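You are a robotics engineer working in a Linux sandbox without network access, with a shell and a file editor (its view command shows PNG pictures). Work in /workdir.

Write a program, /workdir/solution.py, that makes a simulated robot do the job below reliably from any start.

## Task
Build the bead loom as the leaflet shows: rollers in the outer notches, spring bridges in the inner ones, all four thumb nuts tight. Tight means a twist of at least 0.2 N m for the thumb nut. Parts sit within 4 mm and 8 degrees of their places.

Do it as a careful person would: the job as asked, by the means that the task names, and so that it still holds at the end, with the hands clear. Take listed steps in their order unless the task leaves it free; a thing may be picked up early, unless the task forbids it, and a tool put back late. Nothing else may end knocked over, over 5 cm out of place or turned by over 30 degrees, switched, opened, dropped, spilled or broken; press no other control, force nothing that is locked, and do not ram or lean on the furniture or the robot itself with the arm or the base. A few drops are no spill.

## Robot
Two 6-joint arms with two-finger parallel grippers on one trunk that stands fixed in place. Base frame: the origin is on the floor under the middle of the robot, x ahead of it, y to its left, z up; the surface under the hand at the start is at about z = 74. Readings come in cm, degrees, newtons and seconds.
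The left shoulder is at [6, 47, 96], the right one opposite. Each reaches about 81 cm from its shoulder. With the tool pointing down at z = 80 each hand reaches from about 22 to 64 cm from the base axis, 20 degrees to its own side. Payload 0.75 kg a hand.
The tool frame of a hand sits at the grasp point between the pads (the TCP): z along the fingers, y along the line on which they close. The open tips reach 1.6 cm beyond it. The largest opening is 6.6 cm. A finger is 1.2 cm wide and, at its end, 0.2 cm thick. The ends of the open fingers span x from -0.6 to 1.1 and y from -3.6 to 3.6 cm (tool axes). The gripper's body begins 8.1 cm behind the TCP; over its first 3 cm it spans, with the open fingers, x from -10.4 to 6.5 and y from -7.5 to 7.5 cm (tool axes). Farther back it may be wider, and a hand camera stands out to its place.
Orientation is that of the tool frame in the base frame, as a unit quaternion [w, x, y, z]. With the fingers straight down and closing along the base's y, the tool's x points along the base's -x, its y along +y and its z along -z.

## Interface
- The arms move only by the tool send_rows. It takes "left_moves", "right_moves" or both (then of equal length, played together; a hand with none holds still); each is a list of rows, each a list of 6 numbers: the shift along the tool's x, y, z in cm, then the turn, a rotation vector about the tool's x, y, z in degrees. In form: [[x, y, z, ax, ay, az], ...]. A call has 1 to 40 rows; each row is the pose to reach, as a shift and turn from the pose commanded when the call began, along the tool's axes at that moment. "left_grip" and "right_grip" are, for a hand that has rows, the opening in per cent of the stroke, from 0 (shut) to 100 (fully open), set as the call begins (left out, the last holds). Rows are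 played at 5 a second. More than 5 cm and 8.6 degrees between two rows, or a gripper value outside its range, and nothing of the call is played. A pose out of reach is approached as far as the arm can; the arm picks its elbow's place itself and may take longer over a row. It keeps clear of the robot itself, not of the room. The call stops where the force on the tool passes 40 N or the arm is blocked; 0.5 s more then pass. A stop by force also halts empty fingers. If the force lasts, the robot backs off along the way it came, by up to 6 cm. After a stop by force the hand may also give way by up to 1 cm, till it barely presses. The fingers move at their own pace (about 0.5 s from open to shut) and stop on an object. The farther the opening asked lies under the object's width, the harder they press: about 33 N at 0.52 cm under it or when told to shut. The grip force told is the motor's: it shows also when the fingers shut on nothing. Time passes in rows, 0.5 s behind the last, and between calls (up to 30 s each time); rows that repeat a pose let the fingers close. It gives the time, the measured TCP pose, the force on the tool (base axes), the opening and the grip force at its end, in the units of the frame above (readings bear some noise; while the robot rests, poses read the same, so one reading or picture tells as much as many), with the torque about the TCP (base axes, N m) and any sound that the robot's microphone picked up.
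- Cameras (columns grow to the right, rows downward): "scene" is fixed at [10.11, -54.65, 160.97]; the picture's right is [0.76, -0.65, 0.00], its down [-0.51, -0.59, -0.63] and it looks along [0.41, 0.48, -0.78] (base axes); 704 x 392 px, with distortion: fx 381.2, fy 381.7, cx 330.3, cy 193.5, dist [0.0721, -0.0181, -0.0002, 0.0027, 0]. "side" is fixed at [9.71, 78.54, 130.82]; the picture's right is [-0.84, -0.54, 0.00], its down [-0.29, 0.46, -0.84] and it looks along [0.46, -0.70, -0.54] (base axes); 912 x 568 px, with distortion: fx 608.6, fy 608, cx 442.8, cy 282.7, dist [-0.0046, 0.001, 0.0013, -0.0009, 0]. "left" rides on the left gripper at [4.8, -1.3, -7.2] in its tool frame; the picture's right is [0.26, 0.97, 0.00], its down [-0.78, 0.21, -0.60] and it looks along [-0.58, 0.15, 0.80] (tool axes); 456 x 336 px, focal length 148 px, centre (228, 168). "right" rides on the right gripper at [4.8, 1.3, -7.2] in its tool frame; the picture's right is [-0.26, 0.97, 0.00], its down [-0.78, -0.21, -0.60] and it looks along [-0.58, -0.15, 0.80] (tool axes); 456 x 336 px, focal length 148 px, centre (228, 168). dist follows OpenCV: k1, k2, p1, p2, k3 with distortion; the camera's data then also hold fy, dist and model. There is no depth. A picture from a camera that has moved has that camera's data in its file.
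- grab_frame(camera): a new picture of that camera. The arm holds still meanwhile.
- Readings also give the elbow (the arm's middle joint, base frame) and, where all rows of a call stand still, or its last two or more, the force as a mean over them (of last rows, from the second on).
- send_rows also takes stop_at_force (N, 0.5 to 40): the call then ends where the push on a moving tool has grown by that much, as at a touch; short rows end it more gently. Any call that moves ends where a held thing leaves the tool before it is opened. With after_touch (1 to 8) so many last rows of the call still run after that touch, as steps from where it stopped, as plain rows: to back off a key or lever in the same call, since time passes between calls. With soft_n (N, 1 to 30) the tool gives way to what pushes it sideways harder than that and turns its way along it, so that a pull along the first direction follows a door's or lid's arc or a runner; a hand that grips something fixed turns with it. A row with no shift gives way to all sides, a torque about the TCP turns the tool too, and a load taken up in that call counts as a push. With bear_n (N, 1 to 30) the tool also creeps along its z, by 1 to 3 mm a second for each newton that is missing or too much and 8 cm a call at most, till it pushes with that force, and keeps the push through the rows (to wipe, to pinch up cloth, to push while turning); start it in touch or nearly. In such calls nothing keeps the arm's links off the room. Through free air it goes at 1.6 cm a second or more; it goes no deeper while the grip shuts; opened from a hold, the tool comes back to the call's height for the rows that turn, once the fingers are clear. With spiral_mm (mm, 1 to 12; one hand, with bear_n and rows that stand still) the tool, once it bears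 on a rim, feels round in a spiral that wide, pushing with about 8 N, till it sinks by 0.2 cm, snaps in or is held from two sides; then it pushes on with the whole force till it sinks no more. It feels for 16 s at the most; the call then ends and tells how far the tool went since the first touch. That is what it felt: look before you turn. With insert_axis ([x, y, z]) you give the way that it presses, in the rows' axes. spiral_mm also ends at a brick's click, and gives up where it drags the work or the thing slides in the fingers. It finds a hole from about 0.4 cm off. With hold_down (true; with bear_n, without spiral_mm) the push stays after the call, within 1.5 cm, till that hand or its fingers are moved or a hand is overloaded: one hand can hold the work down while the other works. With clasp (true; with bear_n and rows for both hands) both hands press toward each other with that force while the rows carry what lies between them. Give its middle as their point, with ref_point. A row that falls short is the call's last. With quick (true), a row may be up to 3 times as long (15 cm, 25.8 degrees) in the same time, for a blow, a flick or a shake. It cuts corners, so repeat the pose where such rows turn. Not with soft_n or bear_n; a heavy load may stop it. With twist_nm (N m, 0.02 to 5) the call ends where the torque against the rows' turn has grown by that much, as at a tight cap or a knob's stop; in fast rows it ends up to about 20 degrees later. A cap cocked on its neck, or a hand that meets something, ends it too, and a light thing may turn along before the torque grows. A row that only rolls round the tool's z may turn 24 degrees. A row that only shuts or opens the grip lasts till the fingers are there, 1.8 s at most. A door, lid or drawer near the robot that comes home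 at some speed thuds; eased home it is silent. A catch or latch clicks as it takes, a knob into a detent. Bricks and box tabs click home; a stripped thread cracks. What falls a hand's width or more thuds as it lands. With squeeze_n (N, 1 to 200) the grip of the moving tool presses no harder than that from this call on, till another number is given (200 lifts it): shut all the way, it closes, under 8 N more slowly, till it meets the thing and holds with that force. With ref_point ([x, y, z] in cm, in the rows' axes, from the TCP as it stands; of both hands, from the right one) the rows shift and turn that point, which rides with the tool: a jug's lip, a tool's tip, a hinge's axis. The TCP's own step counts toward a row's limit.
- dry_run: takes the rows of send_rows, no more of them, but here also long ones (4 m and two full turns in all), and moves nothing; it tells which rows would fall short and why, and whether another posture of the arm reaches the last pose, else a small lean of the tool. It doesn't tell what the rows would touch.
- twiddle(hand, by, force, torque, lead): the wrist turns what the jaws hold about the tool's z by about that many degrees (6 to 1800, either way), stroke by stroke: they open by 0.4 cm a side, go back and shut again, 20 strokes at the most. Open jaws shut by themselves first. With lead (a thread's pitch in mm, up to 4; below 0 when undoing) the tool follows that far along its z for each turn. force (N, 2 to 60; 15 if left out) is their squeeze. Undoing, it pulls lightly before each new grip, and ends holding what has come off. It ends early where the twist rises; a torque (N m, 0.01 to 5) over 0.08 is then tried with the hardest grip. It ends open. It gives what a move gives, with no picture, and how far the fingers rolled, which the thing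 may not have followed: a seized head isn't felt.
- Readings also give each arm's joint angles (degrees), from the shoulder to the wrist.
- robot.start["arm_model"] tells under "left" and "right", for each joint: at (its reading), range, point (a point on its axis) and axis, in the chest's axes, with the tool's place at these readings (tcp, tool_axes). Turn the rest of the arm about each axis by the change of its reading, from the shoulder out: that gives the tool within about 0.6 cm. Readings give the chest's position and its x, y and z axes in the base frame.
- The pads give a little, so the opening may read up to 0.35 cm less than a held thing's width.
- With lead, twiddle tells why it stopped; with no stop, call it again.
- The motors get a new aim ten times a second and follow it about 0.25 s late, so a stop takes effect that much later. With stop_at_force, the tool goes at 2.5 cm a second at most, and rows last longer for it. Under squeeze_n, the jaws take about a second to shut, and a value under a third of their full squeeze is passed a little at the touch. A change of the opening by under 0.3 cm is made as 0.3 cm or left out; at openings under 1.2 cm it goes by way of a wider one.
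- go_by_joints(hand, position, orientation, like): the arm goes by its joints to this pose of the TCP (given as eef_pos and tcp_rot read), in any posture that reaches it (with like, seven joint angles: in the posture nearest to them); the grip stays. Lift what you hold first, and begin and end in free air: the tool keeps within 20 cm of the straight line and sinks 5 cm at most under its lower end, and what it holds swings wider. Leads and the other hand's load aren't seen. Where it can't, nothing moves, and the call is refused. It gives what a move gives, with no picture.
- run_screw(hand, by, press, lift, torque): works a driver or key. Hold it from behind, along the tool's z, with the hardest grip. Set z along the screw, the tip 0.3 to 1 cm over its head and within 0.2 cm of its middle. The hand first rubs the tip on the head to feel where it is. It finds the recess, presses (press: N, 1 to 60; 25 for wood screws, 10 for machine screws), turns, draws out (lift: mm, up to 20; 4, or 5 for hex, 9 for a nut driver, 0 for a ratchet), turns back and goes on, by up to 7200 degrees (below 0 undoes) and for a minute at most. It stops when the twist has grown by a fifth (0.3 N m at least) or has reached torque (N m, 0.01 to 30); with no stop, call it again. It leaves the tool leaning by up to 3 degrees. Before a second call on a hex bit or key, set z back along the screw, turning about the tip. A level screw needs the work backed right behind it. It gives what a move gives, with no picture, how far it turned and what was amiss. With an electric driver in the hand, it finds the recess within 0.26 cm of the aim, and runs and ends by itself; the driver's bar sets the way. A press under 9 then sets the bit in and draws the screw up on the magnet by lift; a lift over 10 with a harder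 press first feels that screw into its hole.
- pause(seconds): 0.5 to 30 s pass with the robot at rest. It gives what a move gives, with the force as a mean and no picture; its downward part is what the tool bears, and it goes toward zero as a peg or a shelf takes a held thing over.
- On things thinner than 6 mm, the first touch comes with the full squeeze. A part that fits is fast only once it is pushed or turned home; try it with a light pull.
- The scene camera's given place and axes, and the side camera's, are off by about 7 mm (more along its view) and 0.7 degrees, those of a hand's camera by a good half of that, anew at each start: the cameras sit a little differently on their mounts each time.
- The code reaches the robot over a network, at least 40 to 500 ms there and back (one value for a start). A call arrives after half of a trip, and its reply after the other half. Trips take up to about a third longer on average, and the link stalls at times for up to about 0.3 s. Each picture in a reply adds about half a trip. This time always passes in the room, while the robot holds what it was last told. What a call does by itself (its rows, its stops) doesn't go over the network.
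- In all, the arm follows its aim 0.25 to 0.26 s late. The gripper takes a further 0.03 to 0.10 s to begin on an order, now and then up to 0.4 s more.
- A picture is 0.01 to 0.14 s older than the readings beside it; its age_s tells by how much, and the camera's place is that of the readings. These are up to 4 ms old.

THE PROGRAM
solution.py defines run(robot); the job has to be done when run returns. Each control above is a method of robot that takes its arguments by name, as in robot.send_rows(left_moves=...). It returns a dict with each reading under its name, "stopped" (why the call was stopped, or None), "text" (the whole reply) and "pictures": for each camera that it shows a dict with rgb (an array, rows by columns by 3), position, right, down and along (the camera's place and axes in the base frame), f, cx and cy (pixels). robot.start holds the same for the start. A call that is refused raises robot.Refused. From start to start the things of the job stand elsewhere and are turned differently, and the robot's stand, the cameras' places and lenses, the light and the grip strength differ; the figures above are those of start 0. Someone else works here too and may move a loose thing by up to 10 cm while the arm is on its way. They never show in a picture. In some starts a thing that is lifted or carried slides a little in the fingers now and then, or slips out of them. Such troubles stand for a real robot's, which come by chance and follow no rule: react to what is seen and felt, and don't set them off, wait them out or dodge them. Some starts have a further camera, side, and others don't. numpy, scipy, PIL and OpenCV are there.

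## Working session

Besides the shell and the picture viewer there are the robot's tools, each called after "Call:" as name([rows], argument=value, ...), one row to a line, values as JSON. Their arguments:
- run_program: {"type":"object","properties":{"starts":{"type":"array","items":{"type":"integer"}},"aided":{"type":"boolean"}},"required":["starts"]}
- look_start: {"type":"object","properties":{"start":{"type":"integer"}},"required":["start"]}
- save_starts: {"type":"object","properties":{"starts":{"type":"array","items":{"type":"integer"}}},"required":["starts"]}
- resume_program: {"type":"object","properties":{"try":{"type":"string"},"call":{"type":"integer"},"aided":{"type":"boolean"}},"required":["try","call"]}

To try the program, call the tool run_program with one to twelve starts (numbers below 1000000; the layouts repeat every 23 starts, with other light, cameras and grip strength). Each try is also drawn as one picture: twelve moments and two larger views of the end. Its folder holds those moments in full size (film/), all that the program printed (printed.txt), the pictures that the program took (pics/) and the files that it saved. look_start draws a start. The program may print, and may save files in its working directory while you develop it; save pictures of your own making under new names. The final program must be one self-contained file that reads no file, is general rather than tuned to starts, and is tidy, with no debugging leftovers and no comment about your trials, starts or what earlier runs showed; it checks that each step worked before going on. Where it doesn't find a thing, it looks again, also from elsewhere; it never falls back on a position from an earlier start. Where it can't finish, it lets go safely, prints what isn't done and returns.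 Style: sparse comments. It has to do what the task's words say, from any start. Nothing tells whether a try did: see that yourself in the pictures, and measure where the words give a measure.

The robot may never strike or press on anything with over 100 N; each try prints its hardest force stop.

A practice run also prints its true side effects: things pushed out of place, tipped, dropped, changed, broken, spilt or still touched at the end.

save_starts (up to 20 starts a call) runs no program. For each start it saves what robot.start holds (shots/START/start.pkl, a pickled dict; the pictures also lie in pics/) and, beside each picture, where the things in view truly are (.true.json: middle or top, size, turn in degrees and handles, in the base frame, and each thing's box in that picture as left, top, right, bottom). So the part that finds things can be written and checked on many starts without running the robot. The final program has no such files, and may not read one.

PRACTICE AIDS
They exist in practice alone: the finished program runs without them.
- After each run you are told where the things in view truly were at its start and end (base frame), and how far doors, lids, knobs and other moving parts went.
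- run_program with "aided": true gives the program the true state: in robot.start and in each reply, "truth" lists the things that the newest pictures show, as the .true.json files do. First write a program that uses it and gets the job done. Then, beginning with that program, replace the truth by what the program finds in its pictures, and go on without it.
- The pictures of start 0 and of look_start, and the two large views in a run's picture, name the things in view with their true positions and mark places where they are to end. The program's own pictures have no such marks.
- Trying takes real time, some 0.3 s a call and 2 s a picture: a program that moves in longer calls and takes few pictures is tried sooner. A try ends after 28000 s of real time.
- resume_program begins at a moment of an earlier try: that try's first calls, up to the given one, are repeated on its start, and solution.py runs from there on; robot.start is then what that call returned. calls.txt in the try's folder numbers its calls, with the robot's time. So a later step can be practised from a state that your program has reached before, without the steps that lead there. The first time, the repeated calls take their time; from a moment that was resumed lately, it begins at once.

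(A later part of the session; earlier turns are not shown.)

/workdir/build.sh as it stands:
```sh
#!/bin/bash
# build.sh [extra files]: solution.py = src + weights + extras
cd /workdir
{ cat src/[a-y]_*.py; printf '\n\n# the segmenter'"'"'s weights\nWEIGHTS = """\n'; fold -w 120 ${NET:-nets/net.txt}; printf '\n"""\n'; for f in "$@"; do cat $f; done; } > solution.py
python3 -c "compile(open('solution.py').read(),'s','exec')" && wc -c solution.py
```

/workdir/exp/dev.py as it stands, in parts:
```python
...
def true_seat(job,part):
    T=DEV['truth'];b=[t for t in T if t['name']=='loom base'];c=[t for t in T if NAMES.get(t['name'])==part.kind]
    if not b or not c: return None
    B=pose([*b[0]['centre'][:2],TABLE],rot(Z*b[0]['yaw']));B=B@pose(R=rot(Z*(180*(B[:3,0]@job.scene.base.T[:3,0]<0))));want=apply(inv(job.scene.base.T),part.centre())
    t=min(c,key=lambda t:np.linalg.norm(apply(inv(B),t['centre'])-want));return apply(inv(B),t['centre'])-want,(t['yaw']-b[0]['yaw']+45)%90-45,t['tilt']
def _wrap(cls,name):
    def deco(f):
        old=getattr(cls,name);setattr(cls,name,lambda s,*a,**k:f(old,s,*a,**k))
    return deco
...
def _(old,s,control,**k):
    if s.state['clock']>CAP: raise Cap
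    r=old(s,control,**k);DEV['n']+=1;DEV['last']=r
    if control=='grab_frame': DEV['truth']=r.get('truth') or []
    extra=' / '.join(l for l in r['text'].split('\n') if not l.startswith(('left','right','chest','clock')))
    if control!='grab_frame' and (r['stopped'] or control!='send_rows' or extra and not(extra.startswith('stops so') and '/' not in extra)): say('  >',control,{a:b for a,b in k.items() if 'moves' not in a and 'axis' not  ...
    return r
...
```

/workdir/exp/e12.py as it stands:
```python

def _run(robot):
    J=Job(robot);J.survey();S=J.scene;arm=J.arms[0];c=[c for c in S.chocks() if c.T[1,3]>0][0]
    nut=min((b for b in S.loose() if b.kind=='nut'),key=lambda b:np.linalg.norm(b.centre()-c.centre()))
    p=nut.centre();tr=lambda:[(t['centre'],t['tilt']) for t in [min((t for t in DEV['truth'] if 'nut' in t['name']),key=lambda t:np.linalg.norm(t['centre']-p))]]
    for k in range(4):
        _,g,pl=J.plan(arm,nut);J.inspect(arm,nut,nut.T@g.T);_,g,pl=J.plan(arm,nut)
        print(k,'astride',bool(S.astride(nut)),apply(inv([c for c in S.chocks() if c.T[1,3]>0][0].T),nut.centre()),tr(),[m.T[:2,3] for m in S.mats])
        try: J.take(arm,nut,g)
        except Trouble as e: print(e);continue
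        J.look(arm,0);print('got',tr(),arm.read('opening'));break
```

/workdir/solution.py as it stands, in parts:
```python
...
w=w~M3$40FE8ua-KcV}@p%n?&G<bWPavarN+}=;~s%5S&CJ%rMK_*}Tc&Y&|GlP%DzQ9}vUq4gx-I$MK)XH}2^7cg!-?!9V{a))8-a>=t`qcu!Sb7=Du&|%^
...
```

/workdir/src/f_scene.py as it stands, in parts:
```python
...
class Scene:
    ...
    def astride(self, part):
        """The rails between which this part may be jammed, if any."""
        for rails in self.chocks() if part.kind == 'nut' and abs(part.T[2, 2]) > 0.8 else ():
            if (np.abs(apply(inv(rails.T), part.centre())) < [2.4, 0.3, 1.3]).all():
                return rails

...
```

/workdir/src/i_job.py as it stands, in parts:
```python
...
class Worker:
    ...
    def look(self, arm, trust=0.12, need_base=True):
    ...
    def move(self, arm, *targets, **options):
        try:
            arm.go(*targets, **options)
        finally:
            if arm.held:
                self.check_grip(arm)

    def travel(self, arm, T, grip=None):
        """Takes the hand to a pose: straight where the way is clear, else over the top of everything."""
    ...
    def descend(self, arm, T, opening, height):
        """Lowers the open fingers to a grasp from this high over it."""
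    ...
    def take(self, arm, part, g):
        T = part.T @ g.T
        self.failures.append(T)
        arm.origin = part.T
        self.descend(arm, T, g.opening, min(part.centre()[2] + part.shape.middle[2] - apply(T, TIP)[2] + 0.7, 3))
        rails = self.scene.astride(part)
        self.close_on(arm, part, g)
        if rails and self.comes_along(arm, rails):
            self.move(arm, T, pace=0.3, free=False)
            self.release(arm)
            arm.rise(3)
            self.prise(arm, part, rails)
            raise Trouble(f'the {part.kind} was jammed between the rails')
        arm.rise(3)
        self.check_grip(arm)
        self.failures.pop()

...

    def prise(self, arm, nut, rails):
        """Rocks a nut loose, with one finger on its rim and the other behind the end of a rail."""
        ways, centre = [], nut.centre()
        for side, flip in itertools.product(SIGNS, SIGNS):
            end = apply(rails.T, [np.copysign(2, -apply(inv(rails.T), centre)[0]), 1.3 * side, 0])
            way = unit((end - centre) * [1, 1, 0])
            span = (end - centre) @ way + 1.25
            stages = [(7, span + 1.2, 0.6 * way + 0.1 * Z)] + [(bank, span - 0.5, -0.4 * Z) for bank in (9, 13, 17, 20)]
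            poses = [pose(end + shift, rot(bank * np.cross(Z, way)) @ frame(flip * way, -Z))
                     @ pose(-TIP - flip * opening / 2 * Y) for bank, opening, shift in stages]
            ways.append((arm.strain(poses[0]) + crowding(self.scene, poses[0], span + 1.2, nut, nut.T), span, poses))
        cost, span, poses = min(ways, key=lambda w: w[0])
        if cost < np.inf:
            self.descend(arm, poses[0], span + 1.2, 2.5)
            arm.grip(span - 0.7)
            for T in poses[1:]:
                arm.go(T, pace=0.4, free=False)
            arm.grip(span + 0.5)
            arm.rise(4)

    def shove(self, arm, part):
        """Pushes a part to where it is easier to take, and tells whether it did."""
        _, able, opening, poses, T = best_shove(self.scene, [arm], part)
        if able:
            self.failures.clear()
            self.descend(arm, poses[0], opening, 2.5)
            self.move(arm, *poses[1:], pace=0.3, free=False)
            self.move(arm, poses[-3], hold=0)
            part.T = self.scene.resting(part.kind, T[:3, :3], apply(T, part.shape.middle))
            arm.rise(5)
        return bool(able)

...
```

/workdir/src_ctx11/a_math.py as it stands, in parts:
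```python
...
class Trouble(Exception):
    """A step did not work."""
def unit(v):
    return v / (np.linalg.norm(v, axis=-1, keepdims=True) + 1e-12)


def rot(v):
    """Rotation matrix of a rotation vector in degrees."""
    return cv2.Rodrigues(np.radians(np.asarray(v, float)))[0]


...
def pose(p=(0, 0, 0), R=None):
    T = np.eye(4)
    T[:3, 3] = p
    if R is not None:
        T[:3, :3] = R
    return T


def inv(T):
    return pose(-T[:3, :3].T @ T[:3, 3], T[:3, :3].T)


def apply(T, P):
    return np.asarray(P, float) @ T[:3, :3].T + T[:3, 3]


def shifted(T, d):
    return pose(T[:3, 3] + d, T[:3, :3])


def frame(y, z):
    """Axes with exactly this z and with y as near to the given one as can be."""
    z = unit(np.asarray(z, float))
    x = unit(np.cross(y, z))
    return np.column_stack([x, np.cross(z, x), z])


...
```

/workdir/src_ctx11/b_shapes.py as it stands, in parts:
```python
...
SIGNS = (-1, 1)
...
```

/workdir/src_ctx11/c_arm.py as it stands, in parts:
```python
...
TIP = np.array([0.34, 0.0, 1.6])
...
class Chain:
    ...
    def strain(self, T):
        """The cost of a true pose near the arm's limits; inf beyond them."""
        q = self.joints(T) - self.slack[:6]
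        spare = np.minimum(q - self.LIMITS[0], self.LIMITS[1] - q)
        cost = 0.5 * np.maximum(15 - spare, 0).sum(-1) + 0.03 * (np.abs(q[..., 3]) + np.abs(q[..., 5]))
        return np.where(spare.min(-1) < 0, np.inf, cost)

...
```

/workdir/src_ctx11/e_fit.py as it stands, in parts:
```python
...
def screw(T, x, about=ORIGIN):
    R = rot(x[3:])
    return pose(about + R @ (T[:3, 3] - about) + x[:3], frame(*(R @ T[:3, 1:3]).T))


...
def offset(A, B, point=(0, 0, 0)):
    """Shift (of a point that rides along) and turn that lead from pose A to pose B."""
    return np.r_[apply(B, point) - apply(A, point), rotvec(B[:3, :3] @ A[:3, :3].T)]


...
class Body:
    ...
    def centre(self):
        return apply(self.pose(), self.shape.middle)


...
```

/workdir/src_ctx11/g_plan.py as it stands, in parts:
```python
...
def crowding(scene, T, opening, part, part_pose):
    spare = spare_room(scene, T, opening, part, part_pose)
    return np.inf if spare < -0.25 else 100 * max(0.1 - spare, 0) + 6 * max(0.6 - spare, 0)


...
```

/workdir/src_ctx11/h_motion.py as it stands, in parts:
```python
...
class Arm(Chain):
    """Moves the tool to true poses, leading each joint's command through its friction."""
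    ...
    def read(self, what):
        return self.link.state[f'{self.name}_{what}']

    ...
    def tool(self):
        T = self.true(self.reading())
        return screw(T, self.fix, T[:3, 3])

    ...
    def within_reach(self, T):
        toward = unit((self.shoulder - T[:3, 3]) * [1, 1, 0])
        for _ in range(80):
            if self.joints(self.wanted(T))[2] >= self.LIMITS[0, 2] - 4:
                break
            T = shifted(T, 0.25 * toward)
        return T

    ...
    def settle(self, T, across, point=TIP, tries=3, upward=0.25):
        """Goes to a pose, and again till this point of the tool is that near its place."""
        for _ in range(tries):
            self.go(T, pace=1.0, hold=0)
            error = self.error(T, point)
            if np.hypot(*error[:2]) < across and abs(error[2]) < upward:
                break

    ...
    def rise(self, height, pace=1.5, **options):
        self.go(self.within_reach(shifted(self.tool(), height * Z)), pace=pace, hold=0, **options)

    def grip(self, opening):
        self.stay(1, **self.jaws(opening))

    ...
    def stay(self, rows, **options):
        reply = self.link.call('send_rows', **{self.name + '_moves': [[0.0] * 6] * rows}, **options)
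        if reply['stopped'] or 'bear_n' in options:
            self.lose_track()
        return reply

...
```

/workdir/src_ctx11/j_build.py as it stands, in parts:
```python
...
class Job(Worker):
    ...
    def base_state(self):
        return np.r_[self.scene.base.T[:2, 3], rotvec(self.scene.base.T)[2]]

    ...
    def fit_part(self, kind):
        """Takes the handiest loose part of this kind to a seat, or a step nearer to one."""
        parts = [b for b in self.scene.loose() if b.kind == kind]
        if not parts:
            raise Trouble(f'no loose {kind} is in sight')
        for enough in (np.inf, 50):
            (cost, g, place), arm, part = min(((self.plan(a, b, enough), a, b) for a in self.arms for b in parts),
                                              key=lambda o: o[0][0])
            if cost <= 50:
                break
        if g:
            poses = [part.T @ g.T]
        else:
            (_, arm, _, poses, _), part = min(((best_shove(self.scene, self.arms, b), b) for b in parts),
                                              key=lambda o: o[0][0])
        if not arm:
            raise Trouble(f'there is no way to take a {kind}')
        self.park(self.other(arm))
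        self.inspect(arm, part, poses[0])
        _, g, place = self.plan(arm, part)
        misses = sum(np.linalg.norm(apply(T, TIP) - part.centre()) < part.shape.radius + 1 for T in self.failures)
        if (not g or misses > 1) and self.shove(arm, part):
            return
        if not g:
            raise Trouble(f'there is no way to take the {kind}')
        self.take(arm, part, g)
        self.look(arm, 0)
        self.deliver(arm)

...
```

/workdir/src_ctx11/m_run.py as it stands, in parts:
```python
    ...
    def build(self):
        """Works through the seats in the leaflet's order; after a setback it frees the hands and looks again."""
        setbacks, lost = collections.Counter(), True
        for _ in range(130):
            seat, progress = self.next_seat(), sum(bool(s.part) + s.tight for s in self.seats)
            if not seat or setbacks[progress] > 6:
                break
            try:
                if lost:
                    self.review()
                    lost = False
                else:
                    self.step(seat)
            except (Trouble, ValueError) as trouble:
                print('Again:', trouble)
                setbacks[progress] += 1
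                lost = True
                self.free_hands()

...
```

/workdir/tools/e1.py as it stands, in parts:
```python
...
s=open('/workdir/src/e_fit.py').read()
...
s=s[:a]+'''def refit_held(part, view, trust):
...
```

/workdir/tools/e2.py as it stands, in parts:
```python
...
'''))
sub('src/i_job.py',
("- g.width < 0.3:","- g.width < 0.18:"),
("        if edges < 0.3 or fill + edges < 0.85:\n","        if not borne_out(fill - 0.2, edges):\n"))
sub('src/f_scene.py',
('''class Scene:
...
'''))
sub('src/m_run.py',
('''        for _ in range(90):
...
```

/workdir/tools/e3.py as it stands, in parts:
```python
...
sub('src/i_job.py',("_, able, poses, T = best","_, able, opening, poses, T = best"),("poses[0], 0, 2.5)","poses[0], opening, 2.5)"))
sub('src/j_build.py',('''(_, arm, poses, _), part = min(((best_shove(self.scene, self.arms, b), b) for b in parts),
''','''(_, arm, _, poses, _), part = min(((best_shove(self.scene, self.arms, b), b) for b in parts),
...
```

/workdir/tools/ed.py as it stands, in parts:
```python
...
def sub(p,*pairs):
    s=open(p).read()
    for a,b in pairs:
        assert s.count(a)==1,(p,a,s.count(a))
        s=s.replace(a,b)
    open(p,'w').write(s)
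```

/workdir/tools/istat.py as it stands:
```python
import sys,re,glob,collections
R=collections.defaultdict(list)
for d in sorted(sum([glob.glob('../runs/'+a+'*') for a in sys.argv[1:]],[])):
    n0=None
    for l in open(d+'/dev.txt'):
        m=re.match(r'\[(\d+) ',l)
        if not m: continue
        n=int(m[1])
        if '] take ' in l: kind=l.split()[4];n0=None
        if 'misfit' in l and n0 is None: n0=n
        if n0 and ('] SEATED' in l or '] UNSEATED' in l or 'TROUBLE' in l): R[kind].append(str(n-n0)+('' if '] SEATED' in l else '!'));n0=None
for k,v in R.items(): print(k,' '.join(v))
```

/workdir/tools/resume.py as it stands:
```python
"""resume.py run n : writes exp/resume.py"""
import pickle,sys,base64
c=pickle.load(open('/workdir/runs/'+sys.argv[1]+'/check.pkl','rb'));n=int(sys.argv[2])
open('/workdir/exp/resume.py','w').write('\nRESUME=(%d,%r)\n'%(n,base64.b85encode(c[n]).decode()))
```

```bash
cd /workdir; cat > tools/p1.py <<'EOF'
from ed import *
sub('src/i_job.py',("""[(bank, span - 0.5, -0.4 * Z) for bank in (9, 13, 17, 20)]""","""[(bank, span, -0.6 * Z) for bank in range(10, 40, 5)]"""),
("arm.grip(span - 0.7)","arm.grip(span - 1.6)"))
sub('src/f_scene.py',("abs(part.T[2, 2]) > 0.8 else ()","part.on is None else ()"),("[2.4, 0.3, 1.3]","[2.6, 0.5, 1.5]"))
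EOF
cd tools && python3 p1.py && cd .. && cat >> exp/e12.py <<'EOF'
@_wrap(Worker,'prise')
def _(old,s,arm,nut,rails):
    p=nut.centre()
    def go(*a,**k):
        Arm.go(arm,*a,**k)
        if k.get('pace')==.4:
            s.look(arm,0,False);t=min((t for t in DEV['truth'] if 'nut' in t['name']),key=lambda t:np.linalg.norm(t['centre']-p));print('  F',arm.read('wrist_force'),arm.read('opening'),arm.read('gripper_force'),t['centre'],t['tilt'])
    arm.go=go;old(s,arm,nut,rails);del arm.go
EOF
sed -i 's/range(4)/range(2)/' exp/e12.py; ./build.sh exp/dev.py exp/e12.py
```

```text
308118 solution.py
```

Call:
run_program(starts=[11,34], aided=true)

```text
start 11: the program ran to its end; ended at 167 s after 110 calls; force stops 0; side effects: none; picture: runs/029_start11/film.png
truly, at the start (base frame, cm): loom base middle [53.2, 10.1, 78.4], turned 85.0 degrees; warp roller middle [29.0, 50.8, 75.1], turned -15.0 degrees; spring bridge middle [44.5, 40.0, 76.3], turned -90.0 degrees; loom cheek middle [57.0, 32.3, 77.5], turned -90.0 degrees; clamp bar middle [55.1, 40.9, 75.3], turned -60.0 degrees; loom cheek middle [74.2, 44.1, 76.7], turned -137.0 degrees; clamp bar middle [45.8, 32.3, 75.3], turned -90.0 degrees; warp roller middle [43.5, -27.5, 75.9], turned -87.0 degrees; spring bridge middle [43.3, -22.5, 76.3], turned -87.0 degrees; loom cheek middle [57.2, -16.4, 77.5], turned -173.0 degrees; clamp bar middle [53.3, -23.2, 75.3], turned -85.0 degrees; loom cheek middle [69.5, -27.6, 76.7], turned -105.0 degrees; clamp bar middle [54.2, -10.7, 75.3], turned 117.0 degrees; thumb nut middle [28.8, 22.3, 74.7], turned 161.0 degrees; thumb nut middle [42.8, 45.0, 75.6], turned -45.0 degrees; thumb nut middle [36.0, -32.0, 74.8], turned -147.0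 degrees
truly, at the end (base frame, cm): loom base middle [53.2, 10.1, 78.4], turned 85.0 degrees; warp roller middle [29.0, 50.8, 75.1], turned -15.0 degrees; spring bridge middle [44.1, 39.9, 76.3], turned -86.0 degrees; loom cheek middle [56.9, 33.1, 77.5], turned -86.0 degrees; clamp bar middle [54.5, 41.4, 75.3], turned -56.0 degrees; loom cheek middle [74.2, 44.1, 76.7], turned -137.0 degrees; clamp bar middle [45.8, 32.1, 75.3], turned -86.0 degrees; warp roller middle [43.5, -27.5, 75.9], turned -87.0 degrees; spring bridge middle [43.3, -22.5, 76.3], turned -87.0 degrees; loom cheek middle [57.2, -16.4, 77.5], turned -173.0 degrees; clamp bar middle [53.3, -23.2, 75.3], turned -85.0 degrees; loom cheek middle [69.5, -27.6, 76.7], turned -105.0 degrees; clamp bar middle [54.2, -10.7, 75.3], turned 117.0 degrees; thumb nut middle [28.8, 22.3, 74.7], turned 161.0 degrees; thumb nut middle [42.2, 44.6, 75.9], turned -52.0 degrees; thumb nut middle [36.0, -32.0, 74.8], turned -147.0 degrees
0 astride True [-1.59 -0.02  0.72] [([42.8, 45.0, 75.6], 0)] [array([ 47.2, -20.9]), array([49.66, 36.33])]
  F [-6.9, 0.9, 13.9] 5.16 32.8 [42.8, 45.0, 75.6] 12
  F [-6.8, 0.0, 11.2] 5.16 32.6 [42.9, 45.0, 75.6] 16
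  F [-6.8, 0.3, 12.6] 5.13 33.2 [43.0, 45.0, 75.7] 20
  F [-3.6, -0.3, 6.2] 3.51 0.0 [42.4, 44.7, 75.7] 21
  F [-1.8, 1.1, 4.4] 3.54 0.5 [42.2, 44.6, 75.7] 20
  F [-1.9, -0.6, 3.9] 3.54 0.2 [42.0, 44.6, 75.7] 20
the nut was jammed between the rails
1 astride True [-1.47 -0.06  0.7 ] [([42.4, 44.6, 75.7], 20)] [array([ 47.17, -20.9 ]), array([49.66, 36.36])]
  F [-6.3, -1.0, 14.3] 4.99 33.0 [42.6, 44.8, 75.8] 37
  F [-7.5, -0.7, 13.9] 4.99 33.1 [42.7, 44.8, 75.8] 40
  F [-7.0, -1.0, 18.5] 4.9 32.6 [42.8, 44.8, 75.8] 41
  F [-6.2, -0.4, 19.9] 4.7 32.7 [42.8, 44.9, 75.8] 43
  F [-3.4, 0.2, 6.8] 3.25 0.0 [42.3, 44.7, 75.9] 42
  F [-1.3, 1.6, 5.4] 3.28 0.0 [42.0, 44.6, 75.9] 41
the nut was jammed between the rails
seated ---------------- cpu 14 ['218692']

start 34: the program ran to its end; ended at 137 s after 90 calls; force stops 0; side effects: loom nut1 is still touched; loom nut1 does not stay where it was left; loom left does not stay where it was left; picture: runs/029_start34/film.png
truly, at the start (base frame, cm): loom base middle [53.2, 10.1, 78.4], turned 85.0 degrees; warp roller middle [28.9, 50.8, 75.1], turned -15.0 degrees; spring bridge middle [44.5, 40.0, 76.3], turned -90.0 degrees; loom cheek middle [57.0, 32.3, 77.5], turned -90.0 degrees; clamp bar middle [55.1, 40.9, 75.3], turned -60.0 degrees; loom cheek middle [74.2, 44.1, 76.7], turned -137.0 degrees; clamp bar middle [45.8, 32.3, 75.3], turned -90.0 degrees; warp roller middle [43.5, -27.5, 75.9], turned -87.0 degrees; spring bridge middle [43.3, -22.5, 76.3], turned -87.0 degrees; loom cheek middle [57.2, -16.4, 77.5], turned -173.0 degrees; clamp bar middle [53.3, -23.2, 75.3], turned -85.0 degrees; loom cheek middle [69.5, -27.6, 76.7], turned -105.0 degrees; clamp bar middle [54.2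, -10.7, 75.3], turned 117.0 degrees; thumb nut middle [28.8, 22.3, 74.7], turned 161.0 degrees; thumb nut middle [42.8, 45.0, 75.6], turned -45.0 degrees; thumb nut middle [36.0, -31.9, 74.8], turned -147.0 degrees
truly, at the end (base frame, cm): loom base middle [53.2, 10.1, 78.4], turned 85.0 degrees; warp roller middle [28.9, 50.8, 75.1], turned -15.0 degrees; spring bridge middle [44.8, 39.9, 78.9], turned -84.0 degrees; loom cheek middle [58.0, 33.6, 78.5], turned -84.0 degrees; clamp bar middle [54.9, 41.8, 76.4], turned -54.0 degrees; loom cheek middle [74.2, 44.1, 76.7], turned -137.0 degrees; clamp bar middle [46.6, 32.3, 78.1], turned -84.0 degrees; warp roller middle [43.5, -27.5, 75.9], turned -87.0 degrees; spring bridge middle [43.3, -22.5, 76.3], turned -87.0 degrees; loom cheek middle [57.2, -16.4, 77.5], turned -173.0 degrees; clamp bar middle [53.3, -23.2, 75.3], turned -85.0 degrees; loom cheek middle [69.5, -27.6, 76.7], turned -105.0 degrees; clamp bar middle [54.2, -10.7, 75.3], turned 117.0 degrees; thumb nut middle [28.8, 22.3, 74.7], turned 161.0 degrees; thumb nut middle [42.3, 44.6, 78.5], turned -41.0 degrees; thumb nut middle [36.0, -31.9, 74.8], turned -147.0 degrees
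0 astride True [-1.56  0.1   0.72] [([42.8, 45.0, 75.6], 0)] [array([ 47.23, -20.89]), array([49.59, 36.32])]
  F [-6.9, -0.4, 12.5] 5.12 32.9 [43.1, 44.7, 75.6] 11
  F [-7.1, 0.2, 15.5] 5.1 32.8 [43.3, 44.6, 75.6] 15
  F [-7.2, 0.4, 14.4] 5.05 32.9 [43.4, 44.6, 75.7] 20
  F [-3.1, -1.3, 9.1] 3.4 0.0 [42.7, 44.4, 75.7] 21
  F [-1.1, -0.8, 5.3] 3.45 0.3 [42.4, 44.3, 75.7] 20
  F [-1.8, -0.8, 5.6] 3.42 0.0 [42.3, 44.3, 75.7] 20
the nut was jammed between the rails
1 astride False [-1.88 -0.74  0.73] [([42.3, 44.3, 75.7], 20)] [array([ 47.25, -20.88]), array([49.6 , 36.54])]
got [([42.3, 44.6, 78.5], 26)] 2.5
seated ---------------- cpu 13 ['218676']
```

```bash
cd /workdir; python3 - <<'EOF'
import re
s=open('src/i_job.py').read()
a=s.index('    def prise(');b=s.index('    def shove(')
s=s[:a]+'''    def prise(self, arm, nut, rails):
        """Rolls a jammed nut onto its edge stroke by stroke, one finger on its rim and one behind the end of a rail."""
        ways, x = [], apply(inv(rails.T), nut.centre())[0]
        for side, flip in itertools.product(SIGNS, SIGNS):
            way = rails.T[:3, :3] @ [np.copysign(2, -x) - x, 1.3 * side, 0]
            end, span = np.r_[nut.centre()[:2], rails.T[2, 3]] + way, np.linalg.norm(way) + 1.25
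            poses = [pose(end + back * unit(way) + up * Z, rot(bank * np.cross(Z, unit(way))) @ frame(flip * way, -Z))
                     @ pose(-TIP - flip * (span / 2 + back) * Y)
                     for bank, back, up in ((7, 0.6, 0.1), (9, 0, -0.5), (13, 0, -0.6), (18, 0, -0.6))]
            ways.append((arm.strain(poses[0]) + crowding(self.scene, poses[0], span + 1.2, nut, nut.T), span, poses))
        cost, span, (start, *stroke) = min(ways, key=lambda w: w[0])
        if cost == np.inf:
            return
        self.descend(arm, start, span + 1.2, 2.5)
        for _ in range(5):
            arm.grip(span - 1.8)
            arm.go(*stroke, pace=0.4, free=False)
            rolled = arm.read('opening') < span - 1.3
            arm.grip(span + 1.2)
            if rolled:
                break
            arm.go(start, pace=0.4, free=False)
        arm.rise(4)

'''+s[b:]
open('src/i_job.py','w').write(s)
s=open('src/f_scene.py').read().replace("[2.6, 0.5, 1.5]","[3.2, 1.3, 1.5]").replace(" and part.on is None else"," else");open('src/f_scene.py','w').write(s)
EOF
sed -i "s/k.get('pace')==.4/len(a)==3/" exp/e12.py; ./build.sh exp/dev.py exp/e12.py
```

```text
308254 solution.py
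```

Call:
run_program(starts=[11,34], aided=true)

```text
start 11: the program ran to its end; ended at 172 s after 90 calls; force stops 0; side effects: none; picture: runs/030_start11/film.png
truly, at the start (base frame, cm): loom base middle [53.2, 10.1, 78.4], turned 85.0 degrees; warp roller middle [29.0, 50.8, 75.1], turned -15.0 degrees; spring bridge middle [44.5, 40.0, 76.3], turned -90.0 degrees; loom cheek middle [57.0, 32.3, 77.5], turned -90.0 degrees; clamp bar middle [55.1, 40.9, 75.3], turned -60.0 degrees; loom cheek middle [74.2, 44.1, 76.7], turned -137.0 degrees; clamp bar middle [45.8, 32.3, 75.3], turned -90.0 degrees; warp roller middle [43.5, -27.5, 75.9], turned -87.0 degrees; spring bridge middle [43.3, -22.5, 76.3], turned -87.0 degrees; loom cheek middle [57.2, -16.4, 77.5], turned -173.0 degrees; clamp bar middle [53.3, -23.2, 75.3], turned -85.0 degrees; loom cheek middle [69.5, -27.6, 76.7], turned -105.0 degrees; clamp bar middle [54.2, -10.7, 75.3], turned 117.0 degrees; thumb nut middle [28.8, 22.3, 74.7], turned 161.0 degrees; thumb nut middle [42.8, 45.0, 75.6], turned -45.0 degrees; thumb nut middle [36.0, -32.0, 74.8], turned -147.0 degrees
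truly, at the end (base frame, cm): loom base middle [53.2, 10.1, 78.4], turned 85.0 degrees; warp roller middle [29.0, 50.8, 75.1], turned -15.0 degrees; spring bridge middle [44.9, 42.0, 76.3], turned -104.0 degrees; loom cheek middle [55.7, 31.6, 77.5], turned -104.0 degrees; clamp bar middle [55.6, 40.4, 75.3], turned -74.0 degrees; loom cheek middle [74.2, 44.1, 76.7], turned -137.0 degrees; clamp bar middle [44.2, 34.2, 75.3], turned -103.0 degrees; warp roller middle [43.5, -27.5, 75.9], turned -87.0 degrees; spring bridge middle [43.3, -22.5, 76.3], turned -87.0 degrees; loom cheek middle [57.2, -16.4, 77.5], turned -173.0 degrees; clamp bar middle [53.3, -23.2, 75.3], turned -85.0 degrees; loom cheek middle [69.5, -27.6, 76.7], turned -105.0 degrees; clamp bar middle [54.2, -10.7, 75.3], turned 117.0 degrees; thumb nut middle [28.8, 22.3, 74.7], turned 161.0 degrees; thumb nut middle [45.3, 47.5, 75.8], turned -62.0 degrees; thumb nut middle [36.0, -32.0, 74.8], turned -147.0 degrees
0 astride True [-1.56  0.1   0.73] [([42.8, 45.0, 75.6], 0)] [array([ 47.17, -20.9 ]), array([49.57, 36.28])]
  F [-3.9, -0.7, 11.7] 5.13 33.4 [43.0, 45.6, 75.6] 15
  F [-6.2, 0.6, 18.2] 5.02 33.3 [43.0, 45.8, 75.7] 21
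  F [-4.1, 0.0, 13.1] 3.04 0.0 [42.4, 47.0, 75.8] 26
the nut was jammed between the rails
1 astride False [-0.85  2.35  0.78] [([43.5, 47.2, 75.8], 26)] [array([ 47.18, -20.9 ]), array([49.54, 36.34])]
the hand did not get there: stopped in row 2 (left hand): the held thing left the tool; the commanded pose is now the measured one
seated ---------------- cpu 26 ['218928']

start 34: the program ran to its end; ended at 154 s after 90 calls; force stops 0; side effects: loom left is still touched; picture: runs/030_start34/film.png
truly, at the start (base frame, cm): loom base middle [53.2, 10.1, 78.4], turned 85.0 degrees; warp roller middle [28.9, 50.8, 75.1], turned -15.0 degrees; spring bridge middle [44.5, 40.0, 76.3], turned -90.0 degrees; loom cheek middle [57.0, 32.3, 77.5], turned -90.0 degrees; clamp bar middle [55.1, 40.9, 75.3], turned -60.0 degrees; loom cheek middle [74.2, 44.1, 76.7], turned -137.0 degrees; clamp bar middle [45.8, 32.3, 75.3], turned -90.0 degrees; warp roller middle [43.5, -27.5, 75.9], turned -87.0 degrees; spring bridge middle [43.3, -22.5, 76.3], turned -87.0 degrees; loom cheek middle [57.2, -16.4, 77.5], turned -173.0 degrees; clamp bar middle [53.3, -23.2, 75.3], turned -85.0 degrees; loom cheek middle [69.5, -27.6, 76.7], turned -105.0 degrees; clamp bar middle [54.2, -10.7, 75.3], turned 117.0 degrees; thumb nut middle [28.8, 22.3, 74.7], turned 161.0 degrees; thumb nut middle [42.8, 45.0, 75.6], turned -45.0 degrees; thumb nut middle [36.0, -31.9, 74.8], turned -147.0 degrees
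truly, at the end (base frame, cm): loom base middle [53.2, 10.1, 78.4], turned 85.0 degrees; warp roller middle [28.9, 50.8, 75.1], turned -15.0 degrees; spring bridge middle [45.5, 40.0, 76.3], turned -89.0 degrees; loom cheek middle [58.1, 32.8, 77.5], turned -89.0 degrees; clamp bar middle [56.1, 41.1, 75.3], turned -59.0 degrees; loom cheek middle [74.2, 44.1, 76.7], turned -137.0 degrees; clamp bar middle [47.0, 32.2, 75.3], turned -89.0 degrees; warp roller middle [43.5, -27.5, 75.9], turned -87.0 degrees; spring bridge middle [43.3, -22.5, 76.3], turned -87.0 degrees; loom cheek middle [57.2, -16.4, 77.5], turned -173.0 degrees; clamp bar middle [53.3, -23.2, 75.3], turned -85.0 degrees; loom cheek middle [69.5, -27.6, 76.7], turned -105.0 degrees; clamp bar middle [54.2, -10.7, 75.3], turned 117.0 degrees; thumb nut middle [28.8, 22.3, 74.7], turned 161.0 degrees; thumb nut middle [44.1, 45.2, 75.8], turned -47.0 degrees; thumb nut middle [36.0, -31.9, 74.8], turned -147.0 degrees
0 astride True [-1.56  0.11  0.72] [([42.8, 45.0, 75.6], 0)] [array([49.59, 36.33]), array([ 47.22, -20.89])]
  F [-7.7, -0.3, 13.5] 5.17 32.9 [42.8, 45.0, 75.6] 15
  F [-6.1, 0.4, 20.0] 3.25 0.0 [43.0, 44.9, 75.7] 25
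the nut was jammed between the rails
1 astride True [-0.1  -0.09  0.69] [([44.0, 45.0, 75.7], 25)] [array([49.62, 36.4 ]), array([ 47.21, -20.89])]
the fingers do not get down
seated ---------------- cpu 17 ['219044']
```

```bash
cd /workdir; python3 - <<'EOF'
import re
s=open('src/i_job.py').read()
a=s.index('    def prise(');b=s.index('    def shove(')
s=s[:a]+'''    def prise(self, arm, nut, rails):
        """Rolls a jammed nut towards its edge, with one finger on its rim and the other behind the end of a rail."""
        ways, x = [], apply(inv(rails.T), nut.centre())[0]
        for side, flip in itertools.product(SIGNS, SIGNS):
            way = rails.T[:3, :3] @ [np.copysign(2, -x) - x, 1.3 * side, 0]
            end, span = np.r_[nut.centre()[:2], rails.T[2, 3]] + way, np.linalg.norm(way) + 1.25
            poses = [pose(end + back * unit(way) + up * Z, rot(bank * np.cross(Z, unit(way))) @ frame(flip * way, -Z))
                     @ pose(-TIP - flip * (span / 2 + back) * Y)
                     for bank, back, up in [(7, 0.6, 0.1)] + [(bank, 0, -0.5) for bank in (9, 13, 17, 20)]]
            ways.append((arm.strain(poses[0]) + crowding(self.scene, poses[0], span + 1.2, nut, nut.T), span, poses))
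        cost, span, poses = min(ways, key=lambda w: w[0])
        self.failures.clear()
        if cost < np.inf:
            self.descend(arm, poses[0], span + 1.2, 2.5)
            arm.grip(span - 0.9)
            for T in poses[1:]:
                if arm.read('opening') > span - 0.6:
                    arm.go(T, pace=0.4, free=False)
            arm.grip(span + 0.6)
            arm.rise(4)

'''+s[b:]
s=s.replace("""            arm.rise(3)
            self.prise(arm, part, rails)
            raise Trouble(f'the {part.kind} was jammed between the rails')
""","""            raise Trouble(f'the {part.kind} is jammed between the rails')
""")
open('src/i_job.py','w').write(s)
EOF
cat > tools/p1.py <<'EOF'
from ed import *
sub('src/j_build.py',("""        if (not g or misses > 1) and self.shove(arm, part):
""","""        if (not g or misses) and self.scene.astride(part):
            self.prise(arm, part, self.scene.astride(part))
            return
        if (not g or misses > 1) and self.shove(arm, part):
"""))
sub('src/m_run.py',("setbacks[progress] > 6","setbacks[progress] > 8"))
sub('exp/dev.py',("if not l.startswith(('left','right','chest','clock')))","if 'reach' in l or not l.startswith(('left','right','chest','clock')))"))
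EOF
cd tools; python3 p1.py; cd ..; for f in runs/022_*; do echo $f; awk '/take .* bridge/{p=1} /take .* bar/{p=0} p' $f/dev.txt | grep -c misfit; done | paste - - ; grep -l "bridge does not go" runs/022*/dev.txt
```

```text
runs/022_start116	32
runs/022_start117	14
runs/022_start119	18
runs/022_start120	9
runs/022_start123	0
runs/022_start126	10
runs/022_start130	31
runs/022_start131	8
runs/022_start132	11
runs/022_start133	62
runs/022_start134	11
runs/022_start136	9
runs/022_start116/dev.txt
runs/022_start130/dev.txt
runs/022_start133/dev.txt
```

```bash
cd /workdir; awk '/take .* bridge/{p=1} /take .* bar/{p=0} p' runs/022_start133/dev.txt | cut -c1-130 | head -60; grep -n "checkpoint" -A2 runs/022_start1{16,30,33}/dev.txt | grep -B2 "take.*bridge" | grep checkpoint
```

```text
[289 528s] take left bridge tilt 1 cost 0 w 1.2 q [-13. -43.  82.  -1.  51. -17.]
[295 534s]   held [-0.06  0.03  0.27  0.08 -0.53  0.2 ] support [134. 159.] fill 0.97 open 1.09
[297 540s]     misfit [ 0.3   0.32  2.55  0.61  0.25 -1.37] F [0.3, -0.8, 0.3]
[304 548s]     misfit [ 0.04  0.05  0.66  0.07 -0.26 -0.05] F [-0.2, 0.7, 6.1]
[305 550s]     misfit [ 0.04  0.2   0.39  0.42 -0.34 -0.05] F [1.3, 0.0, 5.8]
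[306 552s]     misfit [ 0.08  0.3   0.34  0.76 -0.31 -0.05] F [1.0, 1.5, 15.2]
[307 552s]     misfit [ 0.02  0.2   0.35  1.01 -0.51  0.03] F [1.0, 1.5, 15.2]
[309 556s]     misfit [ 0.08  0.27  0.32  0.75 -0.3   0.49] F [-1.3, 2.2, 12.6]
[310 556s]   held [-0.04 -0.   -0.08 -0.43  0.97  0.12] support [136. 178.] fill 0.98 open 1.09
[310 556s]     misfit [ 0.06  0.36  0.43 -0.39  0.08  0.25] F [-1.3, 2.2, 12.6]
[312 558s]     misfit [ 0.06  0.38  0.76 -0.72  0.27  0.18] F [0.3, -0.1, -3.5]
[318 565s]     misfit [ 0.01 -0.05  0.51 -0.29  0.04  0.04] F [-1.0, 0.8, 1.8]
[319 567s]     misfit [ 0.04  0.13  0.45  0.09 -0.27 -0.07] F [-1.8, 2.6, 11.4]
[320 567s]     misfit [ 0.02  0.04  0.45  0.3  -0.42  0.02] F [-1.8, 2.6, 11.4]
[322 572s]     misfit [ 0.05  0.21  0.44  0.38 -0.08  0.24] F [-2.5, 3.5, 9.8]
[323 572s]     misfit [ 0.05  0.22  0.44  0.45 -0.11  0.3 ] F [-2.5, 3.5, 9.8]
[325 574s]     misfit [0.08 0.21 1.15 0.25 0.03 0.3 ] F [1.2, -0.9, -2.5]
[329 578s]     misfit [-0.04 -0.06  0.51  0.05 -0.29  0.1 ] F [0.4, -0.5, 1.2]
[330 580s]     misfit [ 0.01  0.05  0.46  0.27 -0.27  0.1 ] F [-6.5, 6.9, 13.2]
[331 580s]     misfit [-0.01 -0.05  0.44  0.5  -0.4   0.15] F [-6.5, 6.9, 13.2]
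[333 585s]     misfit [ 0.06  0.12  0.42  0.38 -0.3   0.27] F [-2.3, 3.6, 12.7]
[334 585s]     misfit [ 0.07  0.11  0.43  0.46 -0.3   0.29] F [-2.3, 3.6, 12.7]
[336 587s]     misfit [ 0.07  0.22  0.85  0.14 -0.1   0.26] F [1.0, 0.6, -2.9]
[340 592s]     misfit [ 0.09  0.2   0.66  0.3  -0.23  0.29] F [1.0, -1.1, 2.2]
[341 594s]     misfit [ 0.09  0.28  0.46  0.54 -0.32  0.41] F [-1.7, 1.4, 9.3]
[342 596s]     misfit [ 0.1   0.31  0.45  0.55 -0.44  0.41] F [-0.8, 2.3, 11.2]
[343 596s]     misfit [ 0.09  0.23  0.43  0.74 -0.57  0.61] F [-0.8, 2.3, 11.2]
[345 600s]     misfit [ 0.08  0.26  0.41  0.61 -0.35  0.61] F [-0.3, 2.5, 10.6]
[346 600s]     misfit [ 0.09  0.26  0.41  0.67 -0.41  0.58] F [-0.3, 2.5, 10.6]
[348 602s]     misfit [ 0.09  0.2   0.98  0.34 -0.14  0.48] F [0.5, 0.3, -3.3]
[348 602s] TROUBLE the bridge does not go into its seat
[349 605s] set_down [49.73 36.38 74.86] [-0.02 -0.    1.  ] tilt 1
[399 686s] survey 16 base [ 37.95   5.07 -99.95] stretch 55.1 front 30.0 [[38.0, 5.2, -100.0]] [-0.2  0.1 -0.1 -0.4 -1.   1.1] [-1
[399 686s] checkpoint
[403 712s] inspect bridge [49.86 36.39 76.3 ] up [-0.01 -0.    1.  ] moved [0.13 0.66] fix [-0.03  0.   -0.05 -0.2   0.18  0.02]
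[403 712s] take left bridge tilt 1 cost 0 w 1.2 q [-13. -43.  82.  -1.  51. -18.]
[409 719s]   held [-0.04  0.04  0.33 -0.16 -0.79  0.21] support [136. 162.] fill 0.97 open 1.09
[411 724s]     misfit [ 0.4   0.02  2.86  0.63  0.26 -1.37] F [0.7, -0.8, 2.6]
[418 732s]     misfit [ 0.08 -0.09  0.66  0.   -0.17  0.09] F [-1.7, 1.4, 8.2]
[419 734s]     misfit [-0.02 -0.04  0.3  -0.23 -0.07  0.21] F [-2.0, 0.3, 6.3]
[420 736s]     misfit [-0.01  0.06  0.29  0.12 -0.15  0.1 ] F [-1.1, 1.7, 11.7]
[421 736s]   held [-0.03 -0.01 -0.13  0.45  1.68  0.26] support [137. 177.] fill 0.98 open 1.09
[421 736s]     misfit [-0.02  0.02  0.43 -1.4  -0.59 -0.12] F [-1.1, 1.7, 11.7]
[423 741s]     misfit [ 0.    0.08  0.4   0.37 -0.08 -0.01] F [-2.5, 2.5, 13.4]
[424 741s]     misfit [ 0.    0.07  0.39  0.49 -0.16 -0.01] F [-2.5, 2.5, 13.4]
[426 742s]   held [-0.01 -0.   -0.04 -0.1   1.18  0.26] support [137. 173.] fill 0.97 open 1.09
[426 742s]     misfit [-0.1  -0.04  0.78 -1.37  0.36 -0.44] F [1.2, -0.5, -3.4]
[430 748s]     misfit [0.01 0.05 0.51 0.05 0.05 0.26] F [1.0, -0.7, 2.5]
[431 750s]     misfit [ 0.07  0.19  0.43  0.31 -0.27  0.26] F [-3.0, 3.1, 12.3]
[432 750s]     misfit [ 0.02  0.13  0.42  0.53 -0.33  0.34] F [-3.0, 3.1, 12.3]
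[434 754s]     misfit [-0.01  0.21  0.39  0.55 -0.44  0.45] F [-2.1, 1.8, 10.2]
[435 754s]     misfit [ 0.03  0.24  0.41  0.52 -0.41  0.4 ] F [-2.1, 1.8, 10.2]
[437 756s]   held [-0.02 -0.01 -0.02  0.16  0.7   0.21] support [132. 173.] fill 0.95 open 1.09
[437 756s]     misfit [ 0.03  0.28  0.88 -0.67 -0.39 -0.04] F [1.1, -0.6, -3.1]
[441 761s]     misfit [-0.02 -0.15  0.55  0.21 -0.12  0.05] F [-0.7, 0.3, 3.0]
[442 764s]     misfit [ 0.08  0.09  0.48  0.71 -0.53  0.04] F [-4.6, 4.3, 10.0]
[443 764s]     misfit [ 0.05  0.03  0.45  0.96 -0.52  0.2 ] F [-4.6, 4.3, 10.0]
[445 768s]     misfit [ 0.08  0.12  0.43  0.59 -0.34  0.55] F [-4.1, 4.7, 11.6]
[446 768s]     misfit [ 0.07  0.11  0.44  0.64 -0.45  0.43] F [-4.1, 4.7, 11.6]
[448 770s]     misfit [ 0.01  0.09  0.89  0.33 -0.31  0.38] F [0.6, 0.3, -4.1]
runs/022_start116/dev.txt:92:[463 1043s] checkpoint
runs/022_start116/dev.txt:105:[498 1113s] checkpoint
runs/022_start116/dev.txt:126:[600 1310s] checkpoint
runs/022_start130/dev.txt:74:[289 617s] checkpoint
runs/022_start130/dev.txt:94:[388 805s] checkpoint
runs/022_start130/dev.txt:111:[438 907s] checkpoint
runs/022_start133/dev.txt:83:[285 520s] checkpoint
runs/022_start133/dev.txt:118:[399 686s] checkpoint
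runs/022_start133/dev.txt:166:[532 922s] checkpoint
```

```bash
cd /workdir; cat > exp/e13.py <<'EOF'

def _insert(self,arm,seat,local):
    part=arm.held;middle=apply(local,part.shape.middle);foot=apply(inv(local),seat.T[:3,3])
    def at(h,o): return self.scene.base.T@screw(local,np.r_[o[0],o[1],h,0,0,o[2]],middle)@inv(part.T)
    def mf(): return offset(local,inv(self.scene.base.T)@part.pose(),part.shape.middle)
    self.travel(arm,arm.within_reach(at(2.4,[0,0,0])));self.look(arm)
    for o in np.array([(.3,0,0),(-.3,0,0),(0,.45,0),(-.2,-.45,0),(0,0,3),(.2,.2,-3)]):
        for how in ('spiral','sweep'):
            self.move(arm,at(1.4,o),pace=.5);self.look(arm);b=self.base_state()
            arm.settle(at(1.2,o),.07,apply(part.T,foot),4)
            for h in(.35,0):
                self.move(arm,at(h,o),pace=.25,free=False)
            e0=mf();t0=self.link.state['clock'];txt=''
            if e0[2]>.25:
                if how=='spiral':
                    r=arm.stay(2,bear_n=6,spiral_mm=6,insert_axis=(-arm.tool()[2,:3]).tolist());txt=[l for l in r['text'].split('\n') if 'spiral' in l or 'felt' in l or 'sank' in l]
                else:
                    for k,d in enumerate([(.6,0,3),(-.6,0,-3),(0,.6,0),(0,-.6,0),(-.8,.3,4),(.8,-.3,-4),(-.8,-.3,4),(.8,.3,-4)]):
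                        self.move(arm,at(e0[2]-.4,o+d),pace=.25,free=False,hold=0)
                        txt+=' '+str(mf()[[0,1,2]])
                        if mf()[2]<e0[2]-.2: break
                    self.move(arm,at(-.2,mf()[[0,1,5]]),pace=.25,free=False)
            e1=mf();F=arm.read('wrist_force');self.look(arm)
            print(o,how,e0[[0,1,2,5]],'->',e1[[0,1,2,5]],F,'true',true_seat(self,part)[0]+mf()[:3],'dt %.0f'%(self.link.state['clock']-t0),'base',self.base_state()-b,str(txt)[:170])
            self.move(arm,shifted(arm.tool(),Z),pace=.5)
    raise Cap
Job.insert=_insert
EOF
python3 tools/resume.py 022_start133 285; ./build.sh exp/resume.py exp/dev.py exp/e13.py
```

```text
347059 solution.py
```

Call:
resume_program(try="022_start133", call=285, aided=true)

```text
start 133: the program ran to its end; ended at 805 s after 164 calls; force stops 0; side effects: none; picture: runs/031_start133/film.png
truly, at the start (base frame, cm): loom base middle [48.3, 4.4, 78.4], turned -31.0 degrees; warp roller middle [49.2, 41.6, 75.9], turned -85.0 degrees; spring bridge middle [49.6, 36.7, 76.3], turned -85.0 degrees; loom cheek middle [64.1, 29.7, 77.5], turned -167.0 degrees; clamp bar middle [57.0, 29.6, 75.3], turned -85.0 degrees; loom cheek middle [61.8, 40.4, 77.5], turned -85.0 degrees; clamp bar middle [51.6, 29.1, 75.3], turned -85.0 degrees; warp roller middle [51.2, -34.1, 75.7], turned 171.0 degrees; spring bridge middle [43.1, -33.7, 76.1], turned 178.0 degrees; loom cheek middle [62.0, -27.5, 77.5], turned 51.0 degrees; clamp bar middle [39.6, -23.0, 74.8], turned -86.0 degrees; loom cheek middle [72.5, -32.0, 76.7], turned -154.0 degrees; clamp bar middle [50.2, -19.6, 75.3], turned 40.0 degrees; thumb nut middle [53.9, 20.8, 74.7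], turned 73.0 degrees; thumb nut middle [45.6, 31.2, 75.5], turned 95.0 degrees; thumb nut middle [60.6, -16.6, 75.5], turned -176.0 degrees
truly, at the end (base frame, cm): loom base middle [38.0, 5.2, 78.4], turned -99.0 degrees; warp roller middle [39.8, 16.9, 80.0], turned -99.0 degrees; spring bridge middle [52.9, 10.8, 75.5], turned -120.0 degrees; loom cheek middle [44.3, 14.3, 78.2], turned 82.0 degrees; clamp bar middle [57.1, 29.5, 75.3], turned -85.0 degrees; loom cheek middle [34.9, 15.8, 78.2], turned -100.0 degrees; clamp bar middle [51.6, 29.0, 75.3], turned -85.0 degrees; warp roller middle [36.2, -6.5, 80.0], turned 81.0 degrees; spring bridge middle [43.1, -33.7, 76.1], turned 178.0 degrees; loom cheek middle [31.8, -3.9, 78.2], turned 81.0 degrees; clamp bar middle [39.6, -23.0, 74.8], turned -86.0 degrees; loom cheek middle [41.2, -5.4, 78.2], turned -99.0 degrees; clamp bar middle [50.2, -19.6, 75.3], turned 40.0 degrees; thumb nut middle [53.9, 20.8, 74.7], turned 73.0 degrees; thumb nut middle [45.6, 31.1, 75.5], turned 95.0 degrees; thumb nut middle [60.6, -16.6, 75.5], turned -176.0 degrees
[0.3 0.  0. ] spiral [ 0.43  0.14  0.63 -0.21] -> [0.54 0.52 0.57 1.95] [9.4, -0.3, 8.0] true [0.6  0.51 0.94] dt 17 base [-0.04 -0.01  0.35] []
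[0.3 0.  0. ] sweep [ 0.45  0.08  0.62 -0.38] -> [ 0.45  0.43  0.58 -1.99] [-2.8, 3.7, 16.4] true [0.56 0.46 0.94] dt 17 base [-0.02 -0.01 -0.07]  [0.59 0.11 0.66] [ 0.09 -0.06  0.63] [0.52 0.48 0.63] [ 0.46 -0.27  0.66] [ 0.13 -0.13  0.6 ] [0.19 0.07 0.62] [-0.32 -0.22  0.63] [0.47 0.39 0.6 ]
[-0.3  0.   0. ] spiral [-0.23  0.05  0.12  0.18] -> [-0.23  0.05  0.12  0.18] [0.1, 0.1, 1.2] true [-0.1   0.16  0.34] dt 0 base [ 0.    0.03 -0.04] 
[-0.3  0.   0. ] sweep [-0.21 -0.08  0.13  0.13] -> [-0.21 -0.08  0.13  0.13] [0.3, -1.3, 2.3] true [-0.19  0.05  0.44] dt 0 base [-0.01  0.03 -0.06] 
[0.   0.45 0.  ] spiral [ 0.04  0.64  0.55 -0.43] -> [ 0.06  0.24  0.17 -1.34] [-6.9, 4.2, 8.5] true [0.08 0.29 0.54] dt 17 base [ 0.   -0.07  0.04] []
[0.   0.45 0.  ] sweep [-0.07  0.47  0.23  0.15] -> [-0.07  0.47  0.23  0.15] [-2.3, 3.0, 12.3] true [0.04 0.58 0.64] dt 0 base [-0.02  0.02 -0.09] 
[-0.2  -0.45  0.  ] spiral [-0.08 -0.35  0.37  0.27] -> [-0.33  0.28 -0.03 -0.99] [-3.0, 1.4, 12.1] true [-0.23  0.34  0.54] dt 17 base [ 0.    0.02 -0.05] []
[-0.2  -0.45  0.  ] sweep [-0.19 -0.38  0.29 -0.27] -> [-0.09 -0.41  0.12 -1.53] [0.8, -0.8, 7.0] true [ 0.08 -0.42  0.64] dt 16 base [-0.03 -0.03  0.05]  [ 0.15 -0.24  0.24] [-0.34 -0.45  0.27] [-0.08  0.05  0.2 ] [-0.22 -0.45  0.26] [-0.18 -0.35  0.23] [-0.03 -0.23  0.22] [-0.27 -0.77  0.24] [-0.06 -0.4   0.12]
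[0. 0. 3.] spiral [0.03 0.19 0.31 3.  ] -> [-0.39  0.47  0.2  -1.79] [0.6, -7.4, 5.8] true [-0.23  0.34  0.54] dt 17 base [ 0.05  0.07 -0.32] []
[0. 0. 3.] sweep [0.03 0.06 0.35 2.47] -> [-0.1   0.3  -0.15  0.88] [-2.0, 1.1, 11.5] true [-0.02  0.27  0.04] dt 6 base [-0.02 -0.01 -0.07]  [0.22 0.17 0.35] [-0.25 -0.    0.33] [-0.11  0.33  0.  ]
[ 0.2  0.2 -3. ] spiral [ 0.31  0.3   0.63 -3.55] -> [-0.08  0.93  0.31 -0.21] [1.9, 0.5, 6.1] true [-0.    0.88  0.64] dt 17 base [ 0.01 -0.03  0.03] []
[ 0.2  0.2 -3. ] sweep [ 0.2   0.2   0.33 -2.92] -> [ 0.11  0.7   0.21 -2.93] [-5.8, 5.7, 18.2] true [0.06 0.25 0.54] dt 16 base [ 0.21 -0.16 -1.11]  [0.24 0.25 0.33] [0.13 0.15 0.31] [0.24 0.31 0.35] [0.15 0.07 0.34] [0.05 0.24 0.3 ] [0.22 0.41 0.3 ] [-0.23  0.08  0.31] [0.12 0.68 0.24]
Again: the hand did not get there: it fell short
Not done: 2 bridge(s) not in place, 4 bar(s) not in place, 4 nut(s) not in place, 4 nut(s) not tight
CAP
seated ccccrr---------- cpu 9 ['134828']
```

```bash
cd /workdir/tools; python3 istat.py 022 | cut -c1-220; tail -5 ../runs/031_start133/dev.txt | cut -c1-250
```

```text
cheek 19 18 16 18 17 19 17 19 17 14 17 16 15 19 17 18 14 14 15 14 19 14 17 15 18 15 19 15 15 18 18 15 15 19 14 14 18 16 22 15 17 17 17 18 16 19 14
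roller 14 17 15 17 14 14 15 15 18 19 14 14 16 14 15 15 14 14 15 14 15 17
bridge 20 38! 34 20 12 12 37 16 13 16 13 35! 36 23 12 12 15 20 51! 45! 13 20 12 20 12 16
bar 19 19 17 19 19 21 20 39 21 20 24 17 20 23 18 21 21 18 17 25 17 17 20 24 18 27 19 18 20 17 21 19 20 15 18 18 18 19 19 24 17 20 19 17
nut 12 12 13 14 12 15 13 17 16 12 12 15 16 14 15 14 14 12 14 14 16 14 16 15 13 13 15 13 16 12 17 13 16 17 16 15 14 13 18 12 16 13
[440 787s] set_down [54.   9.5 74. ] [0. 0. 1.] tilt 8
[441 791s]    LAG left 4.3 4.3 cmd [-38. -18.  25.   2.  72.  -6.] now [-38. -18.  31.   2.  70.  -8.] sag [-0.2 -1.1 -3.   0.1  2.7  1.8]
[442 791s]   held [-0.01  0.    0.02  0.52 -0.58  0.52] support [153. 187.] fill 0.92 open 1.09
[443 792s]    LAG left 3.7 4.0 cmd [-39. -13.  21.   2.  75.  -8.] now [-38. -14.  29.   2.  72.  -9.] sag [-0.4 -0.5 -3.   0.1  3.   1.8]
[444 795s]    LAG left 2.6 3.8 cmd [-39. -12.  21.   2.  75.  -8.] now [-38. -14.  29.   2.  72. -10.] sag [-0.4 -0.5 -3.   0.1  3.   1.8]
```

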